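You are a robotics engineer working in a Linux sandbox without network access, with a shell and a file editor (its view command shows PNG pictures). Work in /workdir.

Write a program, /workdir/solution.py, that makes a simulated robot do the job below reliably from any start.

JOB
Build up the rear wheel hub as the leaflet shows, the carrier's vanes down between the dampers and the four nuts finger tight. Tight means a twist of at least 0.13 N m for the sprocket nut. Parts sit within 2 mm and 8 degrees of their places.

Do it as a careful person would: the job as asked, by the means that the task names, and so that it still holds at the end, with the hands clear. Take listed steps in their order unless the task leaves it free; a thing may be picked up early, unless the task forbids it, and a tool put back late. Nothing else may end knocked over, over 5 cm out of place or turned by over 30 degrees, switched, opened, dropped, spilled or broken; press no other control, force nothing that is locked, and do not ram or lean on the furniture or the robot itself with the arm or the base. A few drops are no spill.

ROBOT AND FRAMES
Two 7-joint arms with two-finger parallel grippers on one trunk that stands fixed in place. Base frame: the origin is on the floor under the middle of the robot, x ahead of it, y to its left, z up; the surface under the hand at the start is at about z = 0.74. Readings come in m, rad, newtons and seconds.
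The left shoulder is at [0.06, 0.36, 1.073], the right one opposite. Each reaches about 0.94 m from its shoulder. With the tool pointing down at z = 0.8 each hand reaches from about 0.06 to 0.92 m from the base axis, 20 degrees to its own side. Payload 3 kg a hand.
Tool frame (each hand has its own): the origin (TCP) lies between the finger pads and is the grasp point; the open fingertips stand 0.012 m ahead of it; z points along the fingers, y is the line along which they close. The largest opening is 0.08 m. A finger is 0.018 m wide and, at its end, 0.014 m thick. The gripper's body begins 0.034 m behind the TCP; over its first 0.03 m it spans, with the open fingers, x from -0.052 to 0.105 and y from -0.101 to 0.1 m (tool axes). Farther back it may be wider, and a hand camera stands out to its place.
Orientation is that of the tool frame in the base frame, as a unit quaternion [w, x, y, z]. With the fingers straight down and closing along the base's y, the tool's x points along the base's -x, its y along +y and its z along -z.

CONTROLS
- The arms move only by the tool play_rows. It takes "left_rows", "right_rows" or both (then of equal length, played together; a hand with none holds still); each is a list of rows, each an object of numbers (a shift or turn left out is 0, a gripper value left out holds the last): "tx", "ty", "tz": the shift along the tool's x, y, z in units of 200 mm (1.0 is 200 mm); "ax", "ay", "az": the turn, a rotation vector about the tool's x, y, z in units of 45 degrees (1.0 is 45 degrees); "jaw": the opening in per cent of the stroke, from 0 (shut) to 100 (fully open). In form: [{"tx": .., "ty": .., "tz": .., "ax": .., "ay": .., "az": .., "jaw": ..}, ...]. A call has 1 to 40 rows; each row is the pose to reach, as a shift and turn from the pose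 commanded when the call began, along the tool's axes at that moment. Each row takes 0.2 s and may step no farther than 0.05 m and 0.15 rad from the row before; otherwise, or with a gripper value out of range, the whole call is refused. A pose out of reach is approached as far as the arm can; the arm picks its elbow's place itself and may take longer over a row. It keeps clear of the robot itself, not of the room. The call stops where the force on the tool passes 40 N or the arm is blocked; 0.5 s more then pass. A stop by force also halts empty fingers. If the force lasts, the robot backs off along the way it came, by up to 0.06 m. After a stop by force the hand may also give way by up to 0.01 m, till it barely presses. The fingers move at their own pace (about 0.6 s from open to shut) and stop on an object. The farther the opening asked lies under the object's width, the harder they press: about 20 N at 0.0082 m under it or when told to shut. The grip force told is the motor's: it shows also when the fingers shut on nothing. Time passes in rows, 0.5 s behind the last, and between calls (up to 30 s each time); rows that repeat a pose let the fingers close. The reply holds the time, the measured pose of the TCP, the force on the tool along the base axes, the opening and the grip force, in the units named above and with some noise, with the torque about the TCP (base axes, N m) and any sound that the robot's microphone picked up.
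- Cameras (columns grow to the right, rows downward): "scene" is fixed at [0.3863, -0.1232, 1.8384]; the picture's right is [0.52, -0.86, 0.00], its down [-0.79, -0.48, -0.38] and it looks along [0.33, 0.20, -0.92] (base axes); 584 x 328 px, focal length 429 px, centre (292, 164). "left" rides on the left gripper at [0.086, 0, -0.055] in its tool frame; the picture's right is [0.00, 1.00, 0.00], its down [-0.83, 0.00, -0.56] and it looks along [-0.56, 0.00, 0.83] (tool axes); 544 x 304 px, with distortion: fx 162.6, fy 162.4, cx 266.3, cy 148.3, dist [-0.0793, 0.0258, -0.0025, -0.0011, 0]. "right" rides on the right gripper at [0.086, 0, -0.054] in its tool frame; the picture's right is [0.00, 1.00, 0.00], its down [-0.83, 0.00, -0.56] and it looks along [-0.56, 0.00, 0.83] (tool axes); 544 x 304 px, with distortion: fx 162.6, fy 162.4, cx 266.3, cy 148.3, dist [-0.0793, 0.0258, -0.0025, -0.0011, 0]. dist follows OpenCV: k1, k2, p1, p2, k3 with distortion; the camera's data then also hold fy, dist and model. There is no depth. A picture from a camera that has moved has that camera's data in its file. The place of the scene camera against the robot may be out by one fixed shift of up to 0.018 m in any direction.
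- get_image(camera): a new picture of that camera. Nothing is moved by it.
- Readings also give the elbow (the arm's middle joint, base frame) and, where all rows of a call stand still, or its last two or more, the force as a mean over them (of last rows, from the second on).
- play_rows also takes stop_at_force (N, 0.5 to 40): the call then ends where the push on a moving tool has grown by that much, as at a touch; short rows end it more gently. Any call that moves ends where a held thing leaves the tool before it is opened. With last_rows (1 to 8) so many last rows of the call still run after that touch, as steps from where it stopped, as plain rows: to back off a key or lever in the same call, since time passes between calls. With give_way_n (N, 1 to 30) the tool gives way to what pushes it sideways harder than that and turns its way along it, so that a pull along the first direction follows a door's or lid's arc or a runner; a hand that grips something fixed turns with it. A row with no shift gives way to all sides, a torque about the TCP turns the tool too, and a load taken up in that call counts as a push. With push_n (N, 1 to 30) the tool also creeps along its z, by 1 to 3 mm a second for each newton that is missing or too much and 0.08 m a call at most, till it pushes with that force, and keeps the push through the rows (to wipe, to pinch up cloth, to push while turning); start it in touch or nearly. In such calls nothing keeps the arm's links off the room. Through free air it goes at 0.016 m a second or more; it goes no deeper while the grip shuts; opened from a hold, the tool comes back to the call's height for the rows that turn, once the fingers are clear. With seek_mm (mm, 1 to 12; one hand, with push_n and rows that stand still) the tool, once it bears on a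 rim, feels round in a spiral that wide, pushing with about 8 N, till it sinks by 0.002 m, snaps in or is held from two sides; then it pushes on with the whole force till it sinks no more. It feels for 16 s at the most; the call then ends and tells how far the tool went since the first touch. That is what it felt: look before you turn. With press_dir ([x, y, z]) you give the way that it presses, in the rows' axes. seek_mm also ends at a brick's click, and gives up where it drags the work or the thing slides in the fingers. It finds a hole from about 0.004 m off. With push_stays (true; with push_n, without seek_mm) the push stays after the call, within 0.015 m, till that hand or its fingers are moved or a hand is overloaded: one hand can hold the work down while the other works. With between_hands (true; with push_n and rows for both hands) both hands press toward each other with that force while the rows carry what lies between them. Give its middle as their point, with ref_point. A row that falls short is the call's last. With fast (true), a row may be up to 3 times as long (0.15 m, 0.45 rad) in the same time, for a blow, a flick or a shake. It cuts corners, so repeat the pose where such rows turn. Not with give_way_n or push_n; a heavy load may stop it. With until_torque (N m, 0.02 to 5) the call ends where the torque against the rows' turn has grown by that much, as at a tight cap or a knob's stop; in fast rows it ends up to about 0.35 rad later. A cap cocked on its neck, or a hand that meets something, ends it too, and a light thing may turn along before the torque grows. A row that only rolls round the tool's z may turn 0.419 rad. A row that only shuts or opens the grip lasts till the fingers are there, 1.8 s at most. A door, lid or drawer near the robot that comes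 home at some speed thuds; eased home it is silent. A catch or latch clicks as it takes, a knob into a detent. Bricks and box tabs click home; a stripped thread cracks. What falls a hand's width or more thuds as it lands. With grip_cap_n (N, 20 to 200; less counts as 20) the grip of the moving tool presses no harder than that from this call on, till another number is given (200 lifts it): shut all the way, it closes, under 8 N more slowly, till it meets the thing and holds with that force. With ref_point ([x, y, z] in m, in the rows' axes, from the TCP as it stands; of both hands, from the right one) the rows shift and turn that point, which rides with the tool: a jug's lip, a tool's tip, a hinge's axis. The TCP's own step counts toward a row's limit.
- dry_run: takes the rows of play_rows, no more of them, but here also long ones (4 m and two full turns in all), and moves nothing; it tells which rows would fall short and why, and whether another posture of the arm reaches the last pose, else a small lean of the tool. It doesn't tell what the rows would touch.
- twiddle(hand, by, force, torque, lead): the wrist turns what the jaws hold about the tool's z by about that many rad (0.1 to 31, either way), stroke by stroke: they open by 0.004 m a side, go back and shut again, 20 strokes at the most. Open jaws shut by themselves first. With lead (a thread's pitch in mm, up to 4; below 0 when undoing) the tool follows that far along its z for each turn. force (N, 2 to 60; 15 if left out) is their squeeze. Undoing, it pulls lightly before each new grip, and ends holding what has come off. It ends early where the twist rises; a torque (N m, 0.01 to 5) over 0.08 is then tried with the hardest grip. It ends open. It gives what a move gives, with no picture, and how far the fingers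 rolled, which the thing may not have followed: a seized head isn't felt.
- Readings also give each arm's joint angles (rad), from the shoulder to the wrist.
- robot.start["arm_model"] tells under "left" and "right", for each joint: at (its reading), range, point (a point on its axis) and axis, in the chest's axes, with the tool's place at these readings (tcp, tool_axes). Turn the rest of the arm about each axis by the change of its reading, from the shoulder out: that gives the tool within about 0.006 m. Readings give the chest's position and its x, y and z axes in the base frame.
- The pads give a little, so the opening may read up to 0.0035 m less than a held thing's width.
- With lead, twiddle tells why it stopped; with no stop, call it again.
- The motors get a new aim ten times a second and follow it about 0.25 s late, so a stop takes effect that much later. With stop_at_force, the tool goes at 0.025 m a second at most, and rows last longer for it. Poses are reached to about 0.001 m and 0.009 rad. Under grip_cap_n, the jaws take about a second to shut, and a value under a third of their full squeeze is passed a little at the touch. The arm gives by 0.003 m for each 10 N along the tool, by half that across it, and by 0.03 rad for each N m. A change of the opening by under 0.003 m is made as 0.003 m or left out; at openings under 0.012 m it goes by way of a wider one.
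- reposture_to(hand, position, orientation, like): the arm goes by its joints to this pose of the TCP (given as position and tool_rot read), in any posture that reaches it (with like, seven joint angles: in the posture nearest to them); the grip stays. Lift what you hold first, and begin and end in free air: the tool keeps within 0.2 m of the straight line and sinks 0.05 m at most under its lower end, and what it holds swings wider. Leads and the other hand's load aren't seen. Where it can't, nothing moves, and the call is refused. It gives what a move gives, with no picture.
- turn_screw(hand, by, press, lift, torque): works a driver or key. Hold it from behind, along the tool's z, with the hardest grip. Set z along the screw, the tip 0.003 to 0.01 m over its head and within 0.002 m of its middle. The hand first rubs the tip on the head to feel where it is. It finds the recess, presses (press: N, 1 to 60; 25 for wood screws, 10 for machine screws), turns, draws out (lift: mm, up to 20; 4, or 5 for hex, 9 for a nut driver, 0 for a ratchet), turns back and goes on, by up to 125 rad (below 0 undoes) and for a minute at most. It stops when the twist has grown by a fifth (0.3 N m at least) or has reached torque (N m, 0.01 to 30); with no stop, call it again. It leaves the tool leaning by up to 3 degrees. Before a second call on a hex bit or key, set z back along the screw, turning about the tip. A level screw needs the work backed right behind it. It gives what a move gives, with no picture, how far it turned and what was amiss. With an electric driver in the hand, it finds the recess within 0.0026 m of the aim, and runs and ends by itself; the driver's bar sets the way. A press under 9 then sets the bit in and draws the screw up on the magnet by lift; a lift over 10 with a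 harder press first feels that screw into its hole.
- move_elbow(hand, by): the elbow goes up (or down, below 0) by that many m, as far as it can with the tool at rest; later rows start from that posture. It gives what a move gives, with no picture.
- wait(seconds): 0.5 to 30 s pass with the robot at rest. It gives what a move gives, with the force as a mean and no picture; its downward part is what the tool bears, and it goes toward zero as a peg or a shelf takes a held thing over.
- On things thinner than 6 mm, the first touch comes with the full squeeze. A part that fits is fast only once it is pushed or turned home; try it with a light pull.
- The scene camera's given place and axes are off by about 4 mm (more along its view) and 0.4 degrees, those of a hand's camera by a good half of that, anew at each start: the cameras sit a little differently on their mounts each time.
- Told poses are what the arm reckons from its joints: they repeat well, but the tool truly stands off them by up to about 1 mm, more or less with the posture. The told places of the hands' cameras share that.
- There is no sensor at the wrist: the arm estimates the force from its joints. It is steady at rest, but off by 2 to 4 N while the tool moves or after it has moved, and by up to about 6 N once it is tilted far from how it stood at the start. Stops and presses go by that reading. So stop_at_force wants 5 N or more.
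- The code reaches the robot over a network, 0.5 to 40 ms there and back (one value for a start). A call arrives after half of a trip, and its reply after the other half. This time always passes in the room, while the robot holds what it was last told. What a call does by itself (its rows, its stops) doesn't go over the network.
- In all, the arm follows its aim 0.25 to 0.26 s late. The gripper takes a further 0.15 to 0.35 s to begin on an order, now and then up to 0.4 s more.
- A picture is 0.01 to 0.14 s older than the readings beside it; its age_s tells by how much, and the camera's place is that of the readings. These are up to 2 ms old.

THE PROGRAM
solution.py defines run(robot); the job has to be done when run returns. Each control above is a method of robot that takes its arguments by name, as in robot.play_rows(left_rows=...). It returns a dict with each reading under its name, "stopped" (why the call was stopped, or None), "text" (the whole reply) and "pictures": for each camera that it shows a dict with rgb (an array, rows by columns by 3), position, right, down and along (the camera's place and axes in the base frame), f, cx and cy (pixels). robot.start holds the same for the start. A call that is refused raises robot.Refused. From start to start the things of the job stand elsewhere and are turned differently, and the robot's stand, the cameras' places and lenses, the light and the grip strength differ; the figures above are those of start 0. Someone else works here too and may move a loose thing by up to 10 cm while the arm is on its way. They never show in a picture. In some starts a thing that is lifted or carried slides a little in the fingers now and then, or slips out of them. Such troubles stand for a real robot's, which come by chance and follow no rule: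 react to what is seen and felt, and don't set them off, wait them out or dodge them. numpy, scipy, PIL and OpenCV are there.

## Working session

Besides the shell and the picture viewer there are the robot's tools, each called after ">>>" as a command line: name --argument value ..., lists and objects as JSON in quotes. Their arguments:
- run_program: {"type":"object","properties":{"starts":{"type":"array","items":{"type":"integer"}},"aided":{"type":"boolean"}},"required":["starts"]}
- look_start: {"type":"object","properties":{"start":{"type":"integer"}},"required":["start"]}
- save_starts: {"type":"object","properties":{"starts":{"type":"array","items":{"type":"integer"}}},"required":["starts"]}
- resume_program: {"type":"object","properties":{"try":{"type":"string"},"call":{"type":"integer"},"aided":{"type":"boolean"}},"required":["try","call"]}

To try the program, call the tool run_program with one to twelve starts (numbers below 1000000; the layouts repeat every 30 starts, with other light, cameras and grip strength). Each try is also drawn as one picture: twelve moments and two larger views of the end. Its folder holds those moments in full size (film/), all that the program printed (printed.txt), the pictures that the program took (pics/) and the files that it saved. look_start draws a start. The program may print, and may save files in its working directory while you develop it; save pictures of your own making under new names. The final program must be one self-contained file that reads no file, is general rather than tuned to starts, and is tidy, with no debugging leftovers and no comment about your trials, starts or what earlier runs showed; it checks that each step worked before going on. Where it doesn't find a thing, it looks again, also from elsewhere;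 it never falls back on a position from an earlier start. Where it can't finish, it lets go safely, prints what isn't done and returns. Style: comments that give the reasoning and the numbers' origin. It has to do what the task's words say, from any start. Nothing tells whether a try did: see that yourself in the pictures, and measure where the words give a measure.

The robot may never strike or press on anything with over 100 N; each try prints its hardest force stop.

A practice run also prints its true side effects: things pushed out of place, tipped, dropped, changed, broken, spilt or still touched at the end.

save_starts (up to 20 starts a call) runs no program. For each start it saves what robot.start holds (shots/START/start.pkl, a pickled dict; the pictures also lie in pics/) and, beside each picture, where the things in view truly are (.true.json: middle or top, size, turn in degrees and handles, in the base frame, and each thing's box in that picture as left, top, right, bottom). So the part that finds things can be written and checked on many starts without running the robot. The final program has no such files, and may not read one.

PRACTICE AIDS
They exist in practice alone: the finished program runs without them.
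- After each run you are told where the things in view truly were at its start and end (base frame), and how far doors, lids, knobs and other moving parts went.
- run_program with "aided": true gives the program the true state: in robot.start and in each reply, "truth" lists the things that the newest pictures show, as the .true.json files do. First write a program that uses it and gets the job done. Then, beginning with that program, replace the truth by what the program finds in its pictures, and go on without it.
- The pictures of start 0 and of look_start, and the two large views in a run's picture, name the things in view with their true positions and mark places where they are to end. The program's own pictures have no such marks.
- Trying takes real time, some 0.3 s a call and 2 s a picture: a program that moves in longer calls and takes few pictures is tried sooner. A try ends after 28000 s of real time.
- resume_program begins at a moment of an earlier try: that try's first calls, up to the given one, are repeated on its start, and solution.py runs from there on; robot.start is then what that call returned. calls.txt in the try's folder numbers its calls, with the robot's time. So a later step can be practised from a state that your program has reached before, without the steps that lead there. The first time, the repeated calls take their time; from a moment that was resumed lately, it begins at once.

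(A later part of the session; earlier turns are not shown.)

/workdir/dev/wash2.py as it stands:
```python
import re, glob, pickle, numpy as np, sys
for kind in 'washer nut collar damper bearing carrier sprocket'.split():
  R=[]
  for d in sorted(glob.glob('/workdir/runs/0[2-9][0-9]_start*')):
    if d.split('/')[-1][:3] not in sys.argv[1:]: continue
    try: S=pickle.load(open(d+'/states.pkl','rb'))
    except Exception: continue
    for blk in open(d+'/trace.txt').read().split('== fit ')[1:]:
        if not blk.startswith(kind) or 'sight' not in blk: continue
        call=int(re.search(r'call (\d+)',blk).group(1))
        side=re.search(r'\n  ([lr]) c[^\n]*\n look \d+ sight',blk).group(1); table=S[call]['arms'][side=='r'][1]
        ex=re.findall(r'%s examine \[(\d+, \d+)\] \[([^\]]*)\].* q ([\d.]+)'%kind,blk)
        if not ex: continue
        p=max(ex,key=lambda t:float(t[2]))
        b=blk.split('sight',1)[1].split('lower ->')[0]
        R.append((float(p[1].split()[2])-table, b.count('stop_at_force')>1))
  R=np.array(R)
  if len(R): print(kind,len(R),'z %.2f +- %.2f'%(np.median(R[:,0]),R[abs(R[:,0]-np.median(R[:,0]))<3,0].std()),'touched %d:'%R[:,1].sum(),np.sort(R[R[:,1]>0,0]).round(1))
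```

>>> run_program --starts '[80,81,82,83,84,85,86,87,88,89,90,105]'

```text
start 80: the program ran to its end; ended at 3008 s after 1125 calls; force stops 0; side effects: none; picture: runs/051_start80/film.png
truly, at the start (base frame, m): rear wheel hub middle [0.839, -0.103, 0.803], turned -94.0 degrees; wheel bearing middle [0.632, -0.533, 0.751], turned -93.0 degrees; rubber damper middle [0.627, 0.247, 0.756], turned 0.0 degrees; rubber damper middle [0.627, 0.179, 0.756], turned -6.0 degrees; rubber damper middle [0.627, 0.111, 0.756], turned 7.0 degrees; rubber damper middle [0.627, 0.043, 0.756], turned -2.0 degrees; rubber damper middle [0.695, 0.247, 0.756], turned 0.0 degrees; rubber damper middle [0.695, 0.179, 0.756], turned -6.0 degrees; rubber damper middle [0.695, 0.111, 0.756], turned 7.0 degrees; rubber damper middle [0.695, 0.043, 0.756], turned -2.0 degrees; sprocket carrier middle [0.656, -0.336, 0.767], turned -90.0 degrees; gold sprocket middle [0.786, -0.467, 0.767], turned -90.0 degrees; steel washer middle [0.825, 0.235, 0.753], turned -90.0 degrees; steel washer middle [0.825, 0.175, 0.753], turned -90.0 degrees; steel washer middle [0.825, 0.115, 0.753], turned -90.0 degrees; steel washer middle [0.825, 0.055, 0.753], turned -90.0 degrees
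truly, at the end (base frame, m): rear wheel hub middle [0.639, -0.106, 0.803], turned -94.0 degrees; rubber damper middle [0.625, -0.064, 0.804], turned 108.0 degrees; rubber damper middle [0.653, -0.147, 0.804], turned -72.0 degrees; rubber damper middle [0.62, -0.146, 0.804], turned -116.0 degrees; sprocket carrier middle [0.639, -0.106, 0.823], turned -93.0 degrees; gold sprocket middle [0.639, -0.105, 0.827], turned -3.0 degrees; steel washer middle [0.693, -0.109, 0.831], turned -108.0 degrees; steel washer middle [0.661, -0.069, 0.829], turned 153.0 degrees; steel washer middle [0.825, 0.115, 0.753], turned -90.0 degrees; steel washer middle [0.825, 0.055, 0.753], turned -90.0 degrees; blue axle collar middle [0.657, -0.336, 0.751], turned 143.0 degrees; sprocket nut middle [0.766, 0.223, 0.749], turned -122.0 degrees; sprocket nut middle [0.763, 0.175, 0.749], turned -90.0 degrees; sprocket nut middle [0.763, 0.115, 0.749], turned -90.0 degrees; sprocket nut middle [0.763, 0.055, 0.749], turned -90.0 degrees; beige sprocket tray middle [0.725, -0.417, 0.755], turned -90.0 degrees
Trying again to fit a damper: the damper does not go in
Trying again to fit a damper: the damper is not where it was
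Trying again to fit a washer: the washer is not where it was
Trying again to fit a washer: the fingers met something by the washer
Trying again to fit a washer: the grip on the washer is 0.0 wide
Trying again to fit a washer: the fingers met something by the washer
Trying again to fit a washer: the fingers met something by the washer
Trying again to fit a washer: the grip on the washer is 11.6 wide
Stopped: time limit of the experiment
Not fitted: 2 x washer, 4 x nut, 1 x collar
real 3159 s, sim 3008 s, 1125 calls, 277 looks

start 81: the program ran to its end; ended at 1473 s after 953 calls; force stops 0; side effects: none; picture: runs/051_start81/film.png
truly, at the start (base frame, m): rear wheel hub middle [0.838, -0.005, 0.803], turned -85.0 degrees; wheel bearing middle [0.644, -0.343, 0.751], turned -116.0 degrees; rubber damper middle [0.619, 0.351, 0.756], turned 51.0 degrees; rubber damper middle [0.63, 0.29, 0.756], turned -6.0 degrees; rubber damper middle [0.627, 0.211, 0.756], turned 7.0 degrees; rubber damper middle [0.627, 0.143, 0.756], turned -2.0 degrees; rubber damper middle [0.683, 0.344, 0.756], turned -19.0 degrees; rubber damper middle [0.695, 0.279, 0.756], turned -6.0 degrees; rubber damper middle [0.695, 0.211, 0.756], turned 7.0 degrees; rubber damper middle [0.695, 0.143, 0.756], turned -2.0 degrees; sprocket carrier middle [0.656, -0.236, 0.767], turned -90.0 degrees; gold sprocket middle [0.786, -0.367, 0.767], turned -90.0 degrees; steel washer middle [0.825, 0.335, 0.753], turned -90.0 degrees; steel washer middle [0.825, 0.275, 0.753], turned -90.0 degrees; steel washer middle [0.825, 0.215, 0.753], turned -90.0 degrees; steel washer middle [0.825, 0.155, 0.753], turned -90.0 degrees
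truly, at the end (base frame, m): rear wheel hub middle [0.641, -0.008, 0.803], turned -85.0 degrees; rubber damper middle [0.628, -0.05, 0.804], turned -108.0 degrees; rubber damper middle [0.602, -0.027, 0.804], turned -153.0 degrees; rubber damper middle [0.661, -0.047, 0.804], turned -63.0 degrees; sprocket carrier middle [0.642, -0.007, 0.823], turned -86.0 degrees; gold sprocket middle [0.643, -0.007, 0.827], turned 4.0 degrees; steel washer middle [0.696, -0.003, 0.831], turned -116.0 degrees; steel washer middle [0.638, 0.047, 0.831], turned -115.0 degrees; steel washer middle [0.588, -0.01, 0.831], turned -103.0 degrees; steel washer middle [0.646, -0.061, 0.831], turned -94.0 degrees; blue axle collar middle [0.642, -0.008, 0.851], turned -81.0 degrees; sprocket nut middle [0.638, 0.047, 0.838], turned -84.0 degrees; sprocket nut middle [0.588, -0.011, 0.838], turned -101.0 degrees; sprocket nut middle [0.646, -0.061, 0.838], turned -84.0 degrees; sprocket nut middle [0.696, -0.004, 0.838], turned -99.0 degrees; beige sprocket tray middle [0.73, -0.31, 0.755], turned -90.0 degrees
Trying again to fit a damper: the damper does not go in
Trying again to fit a damper: the damper does not go in
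Trying again to fit a damper: the damper does not go in
Trying again to fit a damper: the damper does not go in
Trying again to fit a damper: the damper does not go in
Trying again to fit a damper: the damper is not where it was
The hub is built up and the nuts are tight.
real 1660 s, sim 1473 s, 953 calls, 138 looks

start 82: the program ran to its end; ended at 1292 s after 782 calls; force stops 0; side effects: none; picture: runs/051_start82/film.png
truly, at the start (base frame, m): rear wheel hub middle [0.827, -0.126, 0.803], turned -86.0 degrees; wheel bearing middle [0.616, -0.465, 0.751], turned 43.0 degrees; rubber damper middle [0.652, 0.251, 0.756], turned -2.0 degrees; rubber damper middle [0.651, 0.183, 0.756], turned -8.0 degrees; rubber damper middle [0.649, 0.115, 0.756], turned 5.0 degrees; rubber damper middle [0.647, 0.047, 0.756], turned -4.0 degrees; rubber damper middle [0.737, 0.241, 0.756], turned -138.0 degrees; rubber damper middle [0.74, 0.174, 0.756], turned -156.0 degrees; rubber damper middle [0.717, 0.113, 0.756], turned 5.0 degrees; rubber damper middle [0.715, 0.045, 0.756], turned -4.0 degrees; sprocket carrier middle [0.656, -0.336, 0.767], turned -90.0 degrees; gold sprocket middle [0.786, -0.467, 0.767], turned -90.0 degrees; steel washer middle [0.85, 0.234, 0.753], turned -92.0 degrees; steel washer middle [0.848, 0.174, 0.753], turned -92.0 degrees; steel washer middle [0.847, 0.114, 0.753], turned -92.0 degrees; steel washer middle [0.845, 0.054, 0.753], turned -92.0 degrees
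truly, at the end (base frame, m): rear wheel hub middle [0.64, -0.112, 0.803], turned -87.0 degrees; rubber damper middle [0.626, -0.154, 0.804], turned -109.0 degrees; rubber damper middle [0.659, -0.152, 0.804], turned -64.0 degrees; rubber damper middle [0.6, -0.13, 0.804], turned -154.0 degrees; sprocket carrier middle [0.64, -0.112, 0.823], turned -88.0 degrees; gold sprocket middle [0.641, -0.111, 0.827], turned 2.0 degrees; steel washer middle [0.695, -0.11, 0.831], turned -111.0 degrees; steel washer middle [0.638, -0.058, 0.831], turned -109.0 degrees; steel washer middle [0.587, -0.113, 0.831], turned -111.0 degrees; steel washer middle [0.642, -0.165, 0.831], turned -38.0 degrees; blue axle collar middle [0.64, -0.111, 0.851], turned -108.0 degrees; sprocket nut middle [0.694, -0.11, 0.838], turned -115.0 degrees; sprocket nut middle [0.639, -0.058, 0.838], turned 96.0 degrees; sprocket nut middle [0.586, -0.113, 0.838], turned 66.0 degrees; sprocket nut middle [0.642, -0.166, 0.838], turned -146.0 degrees; beige sprocket tray middle [0.73, -0.41, 0.755], turned -90.0 degrees
Trying again to fit a washer: the washer has tipped in the fingers
The hub is built up and the nuts are tight.
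real 1517 s, sim 1292 s, 782 calls, 106 looks

start 83: the program ran to its end; ended at 1398 s after 889 calls; force stops 0; side effects: none; picture: runs/051_start83/film.png
truly, at the start (base frame, m): rear wheel hub middle [0.83, -0.099, 0.803], turned -92.0 degrees; wheel bearing middle [0.657, -0.421, 0.751], turned 144.0 degrees; rubber damper middle [0.627, 0.297, 0.756], turned 0.0 degrees; rubber damper middle [0.627, 0.229, 0.756], turned -6.0 degrees; rubber damper middle [0.627, 0.161, 0.756], turned 7.0 degrees; rubber damper middle [0.627, 0.093, 0.756], turned -2.0 degrees; rubber damper middle [0.695, 0.297, 0.756], turned 0.0 degrees; rubber damper middle [0.695, 0.229, 0.756], turned -6.0 degrees; rubber damper middle [0.693, 0.173, 0.756], turned 13.0 degrees; rubber damper middle [0.71, 0.092, 0.756], turned 115.0 degrees; sprocket carrier middle [0.656, -0.286, 0.767], turned -90.0 degrees; gold sprocket middle [0.786, -0.417, 0.767], turned -90.0 degrees; steel washer middle [0.825, 0.285, 0.753], turned -90.0 degrees; steel washer middle [0.825, 0.225, 0.753], turned -90.0 degrees; steel washer middle [0.825, 0.165, 0.753], turned -90.0 degrees; steel washer middle [0.825, 0.105, 0.753], turned -90.0 degrees
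truly, at the end (base frame, m): rear wheel hub middle [0.641, -0.101, 0.803], turned -92.0 degrees; rubber damper middle [0.656, -0.143, 0.804], turned -70.0 degrees; rubber damper middle [0.623, -0.142, 0.804], turned -115.0 degrees; sprocket carrier middle [0.641, -0.101, 0.823], turned -93.0 degrees; gold sprocket middle [0.641, -0.101, 0.827], turned -3.0 degrees; steel washer middle [0.696, -0.104, 0.831], turned -123.0 degrees; steel washer middle [0.644, -0.048, 0.831], turned -103.0 degrees; steel washer middle [0.587, -0.098, 0.831], turned -117.0 degrees; steel washer middle [0.638, -0.155, 0.831], turned -116.0 degrees; blue axle collar middle [0.641, -0.101, 0.851], turned -86.0 degrees; sprocket nut middle [0.695, -0.104, 0.838], turned -118.0 degrees; sprocket nut middle [0.644, -0.047, 0.838], turned -88.0 degrees; sprocket nut middle [0.587, -0.098, 0.838], turned -118.0 degrees; sprocket nut middle [0.638, -0.155, 0.838], turned -90.0 degrees; beige sprocket tray middle [0.73, -0.36, 0.755], turned -90.0 degrees; green damper tray middle [0.725, 0.195, 0.747], turned -90.0 degrees
Trying again to fit a damper: the damper does not go in
Trying again to fit a damper: the damper does not go in
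The hub is built up and the nuts are tight.
real 1569 s, sim 1398 s, 889 calls, 121 looks

start 84: the program ran to its end; ended at 1317 s after 815 calls; force stops 0; side effects: none; picture: runs/051_start84/film.png
truly, at the start (base frame, m): rear wheel hub middle [0.829, -0.131, 0.803], turned -97.0 degrees; wheel bearing middle [0.64, -0.439, 0.751], turned 66.0 degrees; rubber damper middle [0.627, 0.247, 0.756], turned 0.0 degrees; rubber damper middle [0.627, 0.179, 0.756], turned -6.0 degrees; rubber damper middle [0.627, 0.111, 0.756], turned 7.0 degrees; rubber damper middle [0.627, 0.043, 0.756], turned -2.0 degrees; rubber damper middle [0.695, 0.247, 0.756], turned 0.0 degrees; rubber damper middle [0.695, 0.179, 0.756], turned -6.0 degrees; rubber damper middle [0.695, 0.111, 0.756], turned 7.0 degrees; rubber damper middle [0.695, 0.043, 0.756], turned -2.0 degrees; sprocket carrier middle [0.656, -0.336, 0.767], turned -90.0 degrees; gold sprocket middle [0.786, -0.467, 0.767], turned -90.0 degrees; steel washer middle [0.825, 0.235, 0.753], turned -90.0 degrees; steel washer middle [0.825, 0.175, 0.753], turned -90.0 degrees; steel washer middle [0.825, 0.115, 0.753], turned -90.0 degrees; steel washer middle [0.825, 0.055, 0.753], turned -90.0 degrees
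truly, at the end (base frame, m): rear wheel hub middle [0.641, -0.111, 0.803], turned -97.0 degrees; rubber damper middle [0.652, -0.154, 0.804], turned -75.0 degrees; rubber damper middle [0.619, -0.15, 0.804], turned -120.0 degrees; sprocket carrier middle [0.641, -0.111, 0.823], turned -99.0 degrees; gold sprocket middle [0.641, -0.111, 0.827], turned -9.0 degrees; steel washer middle [0.695, -0.119, 0.831], turned -105.0 degrees; steel washer middle [0.649, -0.057, 0.831], turned -106.0 degrees; steel washer middle [0.587, -0.102, 0.831], turned -108.0 degrees; steel washer middle [0.633, -0.164, 0.831], turned -107.0 degrees; blue axle collar middle [0.641, -0.111, 0.851], turned -64.0 degrees; sprocket nut middle [0.649, -0.058, 0.838], turned -94.0 degrees; sprocket nut middle [0.587, -0.103, 0.838], turned 58.0 degrees; sprocket nut middle [0.633, -0.165, 0.838], turned -94.0 degrees; sprocket nut middle [0.694, -0.119, 0.838], turned -124.0 degrees; beige sprocket tray middle [0.73, -0.41, 0.755], turned -90.0 degrees; green damper tray middle [0.725, 0.145, 0.747], turned -90.0 degrees
Trying again to fit a damper: the damper does not go in
The hub is built up and the nuts are tight.
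real 1558 s, sim 1317 s, 815 calls, 108 looks

start 85: the program ran to its end; ended at 1242 s after 787 calls; force stops 0; side effects: none; picture: runs/051_start85/film.png
truly, at the start (base frame, m): rear wheel hub middle [0.832, -0.041, 0.803], turned -95.0 degrees; wheel bearing middle [0.624, -0.414, 0.751], turned 134.0 degrees; rubber damper middle [0.619, 0.345, 0.756], turned 67.0 degrees; rubber damper middle [0.627, 0.279, 0.756], turned -6.0 degrees; rubber damper middle [0.627, 0.211, 0.756], turned 7.0 degrees; rubber damper middle [0.627, 0.143, 0.756], turned -2.0 degrees; rubber damper middle [0.695, 0.347, 0.756], turned 0.0 degrees; rubber damper middle [0.695, 0.279, 0.756], turned -6.0 degrees; rubber damper middle [0.695, 0.211, 0.756], turned 7.0 degrees; rubber damper middle [0.695, 0.143, 0.756], turned -2.0 degrees; sprocket carrier middle [0.656, -0.236, 0.767], turned -90.0 degrees; gold sprocket middle [0.786, -0.367, 0.767], turned -90.0 degrees; steel washer middle [0.825, 0.335, 0.753], turned -90.0 degrees; steel washer middle [0.825, 0.275, 0.753], turned -90.0 degrees; steel washer middle [0.825, 0.215, 0.753], turned -90.0 degrees; steel washer middle [0.825, 0.155, 0.753], turned -90.0 degrees
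truly, at the end (base frame, m): rear wheel hub middle [0.641, -0.043, 0.803], turned -95.0 degrees; rubber damper middle [0.654, -0.085, 0.804], turned -72.0 degrees; rubber damper middle [0.598, -0.056, 0.804], turned -162.0 degrees; rubber damper middle [0.621, -0.083, 0.804], turned -118.0 degrees; sprocket carrier middle [0.641, -0.043, 0.823], turned -94.0 degrees; gold sprocket middle [0.641, -0.043, 0.827], turned -4.0 degrees; steel washer middle [0.694, -0.047, 0.831], turned -125.0 degrees; steel washer middle [0.645, 0.011, 0.831], turned -124.0 degrees; steel washer middle [0.587, -0.039, 0.831], turned -108.0 degrees; steel washer middle [0.636, -0.096, 0.831], turned -97.0 degrees; blue axle collar middle [0.641, -0.043, 0.851], turned -80.0 degrees; sprocket nut middle [0.694, -0.047, 0.838], turned -120.0 degrees; sprocket nut middle [0.645, 0.011, 0.838], turned -89.0 degrees; sprocket nut middle [0.587, -0.039, 0.838], turned -118.0 degrees; sprocket nut middle [0.637, -0.097, 0.838], turned -76.0 degrees; beige sprocket tray middle [0.73, -0.31, 0.755], turned -90.0 degrees
The hub is built up and the nuts are tight.
real 1500 s, sim 1242 s, 787 calls, 103 looks

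start 86: the program ran to its end; ended at 1366 s after 794 calls; force stops 1, the hardest at 40 N; side effects: none; picture: runs/051_start86/film.png
truly, at the start (base frame, m): rear wheel hub middle [0.836, -0.103, 0.803], turned -98.0 degrees; wheel bearing middle [0.638, -0.391, 0.751], turned 140.0 degrees; rubber damper middle [0.627, 0.297, 0.756], turned 0.0 degrees; rubber damper middle [0.644, 0.225, 0.756], turned -137.0 degrees; rubber damper middle [0.627, 0.161, 0.756], turned 7.0 degrees; rubber damper middle [0.627, 0.093, 0.756], turned -2.0 degrees; rubber damper middle [0.695, 0.297, 0.756], turned 0.0 degrees; rubber damper middle [0.712, 0.223, 0.756], turned -1.0 degrees; rubber damper middle [0.695, 0.161, 0.756], turned 7.0 degrees; rubber damper middle [0.703, 0.089, 0.756], turned -164.0 degrees; sprocket carrier middle [0.656, -0.286, 0.767], turned -90.0 degrees; gold sprocket middle [0.786, -0.417, 0.767], turned -90.0 degrees; steel washer middle [0.825, 0.285, 0.753], turned -90.0 degrees; steel washer middle [0.825, 0.225, 0.753], turned -90.0 degrees; steel washer middle [0.825, 0.165, 0.753], turned -90.0 degrees; steel washer middle [0.825, 0.105, 0.753], turned -90.0 degrees
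truly, at the end (base frame, m): rear wheel hub middle [0.637, -0.107, 0.803], turned -98.0 degrees; rubber damper middle [0.648, -0.15, 0.804], turned -75.0 degrees; rubber damper middle [0.615, -0.146, 0.804], turned -120.0 degrees; sprocket carrier middle [0.637, -0.107, 0.823], turned -99.0 degrees; gold sprocket middle [0.637, -0.107, 0.827], turned -9.0 degrees; steel washer middle [0.691, -0.115, 0.831], turned -129.0 degrees; steel washer middle [0.645, -0.053, 0.831], turned -112.0 degrees; steel washer middle [0.584, -0.099, 0.831], turned -114.0 degrees; steel washer middle [0.628, -0.16, 0.831], turned -115.0 degrees; blue axle collar middle [0.637, -0.107, 0.851], turned -74.0 degrees; sprocket nut middle [0.69, -0.115, 0.838], turned -124.0 degrees; sprocket nut middle [0.645, -0.053, 0.838], turned -94.0 degrees; sprocket nut middle [0.583, -0.098, 0.838], turned -124.0 degrees; sprocket nut middle [0.628, -0.16, 0.838], turned -94.0 degrees; beige sprocket tray middle [0.73, -0.36, 0.755], turned -90.0 degrees; green damper tray middle [0.725, 0.195, 0.747], turned -90.0 degrees
Trying again to bring the hub within reach: stopped in row 32 (right hand): the force on the tool passed its limit at 40 N (the readings are from after the stop); the commanded pose is now the measured one
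Trying again to fit a damper: the damper is not where it was
The hub is built up and the nuts are tight.
real 1613 s, sim 1366 s, 794 calls, 113 looks

start 87: the program ran to its end; ended at 1278 s after 794 calls; force stops 0; side effects: none; picture: runs/051_start87/film.png
truly, at the start (base frame, m): rear wheel hub middle [0.84, 0.049, 0.803], turned -84.0 degrees; wheel bearing middle [0.675, -0.249, 0.751], turned -29.0 degrees; rubber damper middle [0.627, 0.447, 0.756], turned 0.0 degrees; rubber damper middle [0.627, 0.379, 0.756], turned -6.0 degrees; rubber damper middle [0.627, 0.311, 0.756], turned 7.0 degrees; rubber damper middle [0.612, 0.244, 0.756], turned -162.0 degrees; rubber damper middle [0.695, 0.447, 0.756], turned 0.0 degrees; rubber damper middle [0.695, 0.379, 0.756], turned -6.0 degrees; rubber damper middle [0.678, 0.307, 0.756], turned 7.0 degrees; rubber damper middle [0.695, 0.243, 0.756], turned -2.0 degrees; sprocket carrier middle [0.656, -0.136, 0.767], turned -90.0 degrees; gold sprocket middle [0.786, -0.267, 0.767], turned -90.0 degrees; steel washer middle [0.825, 0.435, 0.753], turned -90.0 degrees; steel washer middle [0.825, 0.375, 0.753], turned -90.0 degrees; steel washer middle [0.825, 0.315, 0.753], turned -90.0 degrees; steel washer middle [0.825, 0.255, 0.753], turned -90.0 degrees
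truly, at the end (base frame, m): rear wheel hub middle [0.642, 0.05, 0.803], turned -84.0 degrees; rubber damper middle [0.63, 0.007, 0.804], turned -106.0 degrees; rubber damper middle [0.662, 0.011, 0.804], turned -61.0 degrees; sprocket carrier middle [0.641, 0.05, 0.823], turned -85.0 degrees; gold sprocket middle [0.641, 0.051, 0.827], turned -85.0 degrees; steel washer middle [0.588, 0.046, 0.831], turned -115.0 degrees; steel washer middle [0.695, 0.055, 0.831], turned -115.0 degrees; steel washer middle [0.636, 0.104, 0.831], turned -116.0 degrees; steel washer middle [0.646, -0.003, 0.831], turned -95.0 degrees; blue axle collar middle [0.642, 0.05, 0.851], turned -76.0 degrees; sprocket nut middle [0.637, 0.104, 0.838], turned -81.0 degrees; sprocket nut middle [0.695, 0.055, 0.838], turned -110.0 degrees; sprocket nut middle [0.646, -0.003, 0.838], turned -82.0 degrees; sprocket nut middle [0.588, 0.046, 0.838], turned -109.0 degrees; green damper tray middle [0.725, 0.345, 0.747], turned -90.0 degrees; beige sprocket tray middle [0.73, -0.21, 0.755], turned -90.0 degrees
Trying again to fit a damper: the damper does not go in
The hub is built up and the nuts are tight.
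real 1496 s, sim 1278 s, 794 calls, 107 looks

start 88: the program ran to its end; ended at 1294 s after 789 calls; force stops 2, the hardest at 40 N; side effects: none; picture: runs/051_start88/film.png
truly, at the start (base frame, m): rear wheel hub middle [0.836, -0.111, 0.803], turned -96.0 degrees; wheel bearing middle [0.644, -0.537, 0.751], turned 106.0 degrees; rubber damper middle [0.627, 0.247, 0.756], turned 0.0 degrees; rubber damper middle [0.627, 0.179, 0.756], turned -6.0 degrees; rubber damper middle [0.627, 0.111, 0.756], turned 7.0 degrees; rubber damper middle [0.627, 0.043, 0.756], turned -2.0 degrees; rubber damper middle [0.695, 0.247, 0.756], turned 0.0 degrees; rubber damper middle [0.695, 0.179, 0.756], turned -6.0 degrees; rubber damper middle [0.712, 0.123, 0.756], turned -82.0 degrees; rubber damper middle [0.695, 0.043, 0.756], turned -2.0 degrees; sprocket carrier middle [0.656, -0.336, 0.767], turned -90.0 degrees; gold sprocket middle [0.786, -0.467, 0.767], turned -90.0 degrees; steel washer middle [0.825, 0.235, 0.753], turned -90.0 degrees; steel washer middle [0.825, 0.175, 0.753], turned -90.0 degrees; steel washer middle [0.825, 0.115, 0.753], turned -90.0 degrees; steel washer middle [0.825, 0.055, 0.753], turned -90.0 degrees
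truly, at the end (base frame, m): rear wheel hub middle [0.641, -0.109, 0.803], turned -96.0 degrees; rubber damper middle [0.653, -0.152, 0.804], turned -74.0 degrees; rubber damper middle [0.62, -0.148, 0.804], turned -119.0 degrees; sprocket carrier middle [0.641, -0.109, 0.823], turned -98.0 degrees; gold sprocket middle [0.642, -0.108, 0.827], turned -8.0 degrees; steel washer middle [0.695, -0.116, 0.831], turned -104.0 degrees; steel washer middle [0.649, -0.055, 0.831], turned -107.0 degrees; steel washer middle [0.588, -0.102, 0.831], turned -105.0 degrees; steel washer middle [0.634, -0.162, 0.831], turned -103.0 degrees; blue axle collar middle [0.641, -0.109, 0.851], turned -72.0 degrees; sprocket nut middle [0.648, -0.055, 0.838], turned -96.0 degrees; sprocket nut middle [0.588, -0.102, 0.838], turned 56.0 degrees; sprocket nut middle [0.634, -0.163, 0.838], turned -36.0 degrees; sprocket nut middle [0.695, -0.116, 0.838], turned -126.0 degrees; beige sprocket tray middle [0.73, -0.41, 0.755], turned -90.0 degrees; green damper tray middle [0.725, 0.145, 0.747], turned -90.0 degrees
Trying again to fit a nut: stopped in row 1 (left hand): the force on the tool passed its limit at 40 N (the readings are from after the stop); the commanded pose is now the measured one
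The hub is built up and the nuts are tight.
real 1539 s, sim 1294 s, 789 calls, 105 looks

start 89: the program ran to its end; ended at 1361 s after 831 calls; force stops 0; side effects: none; picture: runs/051_start89/film.png
truly, at the start (base frame, m): rear wheel hub middle [0.836, 0.055, 0.803], turned -86.0 degrees; wheel bearing middle [0.622, -0.268, 0.751], turned 10.0 degrees; rubber damper middle [0.633, 0.458, 0.756], turned -122.0 degrees; rubber damper middle [0.627, 0.379, 0.756], turned -6.0 degrees; rubber damper middle [0.627, 0.311, 0.756], turned 7.0 degrees; rubber damper middle [0.627, 0.243, 0.756], turned -2.0 degrees; rubber damper middle [0.695, 0.447, 0.756], turned 0.0 degrees; rubber damper middle [0.686, 0.395, 0.756], turned 85.0 degrees; rubber damper middle [0.695, 0.311, 0.756], turned 7.0 degrees; rubber damper middle [0.695, 0.243, 0.756], turned -2.0 degrees; sprocket carrier middle [0.656, -0.136, 0.767], turned -90.0 degrees; gold sprocket middle [0.786, -0.267, 0.767], turned -90.0 degrees; steel washer middle [0.825, 0.435, 0.753], turned -90.0 degrees; steel washer middle [0.825, 0.375, 0.753], turned -90.0 degrees; steel washer middle [0.825, 0.315, 0.753], turned -90.0 degrees; steel washer middle [0.825, 0.255, 0.753], turned -90.0 degrees
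truly, at the end (base frame, m): rear wheel hub middle [0.646, 0.059, 0.803], turned -86.0 degrees; rubber damper middle [0.665, 0.018, 0.804], turned -64.0 degrees; rubber damper middle [0.632, 0.016, 0.804], turned -109.0 degrees; sprocket carrier middle [0.646, 0.059, 0.823], turned -88.0 degrees; gold sprocket middle [0.647, 0.059, 0.827], turned -87.0 degrees; steel washer middle [0.592, 0.057, 0.831], turned -118.0 degrees; steel washer middle [0.7, 0.062, 0.831], turned -117.0 degrees; steel washer middle [0.644, 0.113, 0.831], turned -117.0 degrees; steel washer middle [0.648, 0.005, 0.831], turned -96.0 degrees; blue axle collar middle [0.646, 0.059, 0.851], turned -80.0 degrees; sprocket nut middle [0.592, 0.056, 0.838], turned -105.0 degrees; sprocket nut middle [0.7, 0.061, 0.838], turned -107.0 degrees; sprocket nut middle [0.644, 0.113, 0.838], turned -76.0 degrees; sprocket nut middle [0.648, 0.005, 0.838], turned -76.0 degrees; green damper tray middle [0.725, 0.345, 0.747], turned -90.0 degrees; beige sprocket tray middle [0.73, -0.21, 0.755], turned -90.0 degrees
Trying again to fit a damper: the damper does not go in
Trying again to fit a damper: the damper is not where it was
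The hub is built up and the nuts are tight.
real 1636 s, sim 1361 s, 831 calls, 113 looks

start 90: the program ran to its end; ended at 1564 s after 918 calls; force stops 0; side effects: none; picture: runs/051_start90/film.png
truly, at the start (base frame, m): rear wheel hub middle [0.833, 0.059, 0.803], turned -89.0 degrees; wheel bearing middle [0.635, -0.307, 0.751], turned -4.0 degrees; rubber damper middle [0.627, 0.447, 0.756], turned 0.0 degrees; rubber damper middle [0.627, 0.379, 0.756], turned -6.0 degrees; rubber damper middle [0.627, 0.311, 0.756], turned 7.0 degrees; rubber damper middle [0.627, 0.243, 0.756], turned -2.0 degrees; rubber damper middle [0.695, 0.447, 0.756], turned 0.0 degrees; rubber damper middle [0.695, 0.379, 0.756], turned -6.0 degrees; rubber damper middle [0.695, 0.311, 0.756], turned 7.0 degrees; rubber damper middle [0.695, 0.243, 0.756], turned -2.0 degrees; sprocket carrier middle [0.676, -0.152, 0.767], turned -90.0 degrees; gold sprocket middle [0.805, -0.284, 0.767], turned -90.0 degrees; steel washer middle [0.825, 0.435, 0.753], turned -90.0 degrees; steel washer middle [0.825, 0.375, 0.753], turned -90.0 degrees; steel washer middle [0.825, 0.315, 0.753], turned -90.0 degrees; steel washer middle [0.825, 0.255, 0.753], turned -90.0 degrees
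truly, at the end (base frame, m): rear wheel hub middle [0.643, 0.06, 0.803], turned -88.0 degrees; rubber damper middle [0.66, 0.019, 0.804], turned -66.0 degrees; rubber damper middle [0.627, 0.018, 0.804], turned -111.0 degrees; sprocket carrier middle [0.643, 0.06, 0.823], turned -89.0 degrees; gold sprocket middle [0.643, 0.061, 0.827], turned -89.0 degrees; steel washer middle [0.589, 0.059, 0.831], turned -80.0 degrees; steel washer middle [0.697, 0.061, 0.831], turned -119.0 degrees; steel washer middle [0.642, 0.114, 0.831], turned -119.0 degrees; steel washer middle [0.644, 0.007, 0.831], turned -95.0 degrees; blue axle collar middle [0.643, 0.06, 0.851], turned -6.0 degrees; sprocket nut middle [0.642, 0.114, 0.838], turned -81.0 degrees; sprocket nut middle [0.644, 0.006, 0.838], turned -82.0 degrees; sprocket nut middle [0.589, 0.059, 0.838], turned 10.0 degrees; sprocket nut middle [0.697, 0.061, 0.838], turned 9.0 degrees; green damper tray middle [0.725, 0.345, 0.747], turned -90.0 degrees; beige sprocket tray middle [0.751, -0.23, 0.755], turned -91.0 degrees
Trying again to fit a damper: the damper does not go in
Trying again to fit a damper: the damper does not go in
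Trying again to fit a collar: no collar is in sight
The hub is built up and the nuts are tight.
real 1724 s, sim 1564 s, 918 calls, 133 looks

start 105: the program ran to its end; ended at 1408 s after 897 calls; force stops 1, the hardest at 40 N; side effects: none; picture: runs/051_start105/film.png
truly, at the start (base frame, m): rear wheel hub middle [0.837, -0.084, 0.803], turned -90.0 degrees; wheel bearing middle [0.614, -0.447, 0.751], turned 88.0 degrees; rubber damper middle [0.627, 0.297, 0.756], turned 0.0 degrees; rubber damper middle [0.627, 0.229, 0.756], turned -6.0 degrees; rubber damper middle [0.627, 0.161, 0.756], turned 7.0 degrees; rubber damper middle [0.627, 0.093, 0.756], turned -2.0 degrees; rubber damper middle [0.695, 0.297, 0.756], turned 0.0 degrees; rubber damper middle [0.695, 0.229, 0.756], turned -6.0 degrees; rubber damper middle [0.695, 0.161, 0.756], turned 7.0 degrees; rubber damper middle [0.695, 0.093, 0.756], turned -2.0 degrees; sprocket carrier middle [0.656, -0.286, 0.767], turned -90.0 degrees; gold sprocket middle [0.786, -0.417, 0.767], turned -90.0 degrees; steel washer middle [0.825, 0.285, 0.753], turned -90.0 degrees; steel washer middle [0.825, 0.225, 0.753], turned -90.0 degrees; steel washer middle [0.825, 0.165, 0.753], turned -90.0 degrees; steel washer middle [0.825, 0.105, 0.753], turned -90.0 degrees
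truly, at the end (base frame, m): rear wheel hub middle [0.64, -0.088, 0.803], turned -91.0 degrees; rubber damper middle [0.598, -0.105, 0.804], turned -158.0 degrees; rubber damper middle [0.623, -0.13, 0.804], turned -113.0 degrees; rubber damper middle [0.656, -0.13, 0.804], turned -68.0 degrees; sprocket carrier middle [0.64, -0.088, 0.823], turned -89.0 degrees; gold sprocket middle [0.64, -0.088, 0.827], turned 1.0 degrees; steel washer middle [0.694, -0.088, 0.831], turned -120.0 degrees; steel washer middle [0.639, -0.035, 0.831], turned -106.0 degrees; steel washer middle [0.586, -0.09, 0.831], turned -100.0 degrees; steel washer middle [0.641, -0.142, 0.831], turned -119.0 degrees; blue axle collar middle [0.64, -0.089, 0.851], turned -74.0 degrees; sprocket nut middle [0.694, -0.088, 0.838], turned -117.0 degrees; sprocket nut middle [0.639, -0.034, 0.838], turned -88.0 degrees; sprocket nut middle [0.586, -0.089, 0.838], turned -105.0 degrees; sprocket nut middle [0.64, -0.142, 0.838], turned -87.0 degrees; beige sprocket tray middle [0.73, -0.36, 0.755], turned -90.0 degrees
Trying again to bring the hub within reach: stopped in row 28 (right hand): the force on the tool passed its limit at 40 N (the readings are from after the stop); the commanded pose is now the measured one
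Trying again to fit a damper: the damper does not go in
Trying again to fit a damper: the damper does not go in
Trying again to fit a damper: the damper is not where it was
The hub is built up and the nuts are tight.
real 1595 s, sim 1408 s, 897 calls, 128 looks
```

```bash
cd /workdir; ls; wc -l src/*; python dev/wash2.py 051 | head -80
```

```text
__pycache__
build.sh
dev
exp
pics
runs
shots
solution.py
src
src_037
src_048
src_050
start0
tmp
   89 src/10_geom.py
  240 src/20_shapes.py
  286 src/30_vision.py
  180 src/40_arm.py
   95 src/50_grasp.py
  789 src/60_job.py
 1679 total
washer 47 z 14.88 +- 0.35 touched 2: [14.7 15.1]
nut 44 z 15.17 +- 0.36 touched 1: [16.]Traceback (most recent call last):
  File "/workdir/dev/wash2.py", line 11, in <module>
    side=re.search(r'\n  ([lr]) c[^\n]*\n look \d+ sight',blk).group(1); table=S[call]['arms'][side=='r'][1]
         ^^^^^^^^^^^^^^^^^^^^^^^^^^^^^^^^^^^^^^^^^^^^^^^^^^^^^^^^^^^
AttributeError: 'NoneType' object has no attribute 'group'
```

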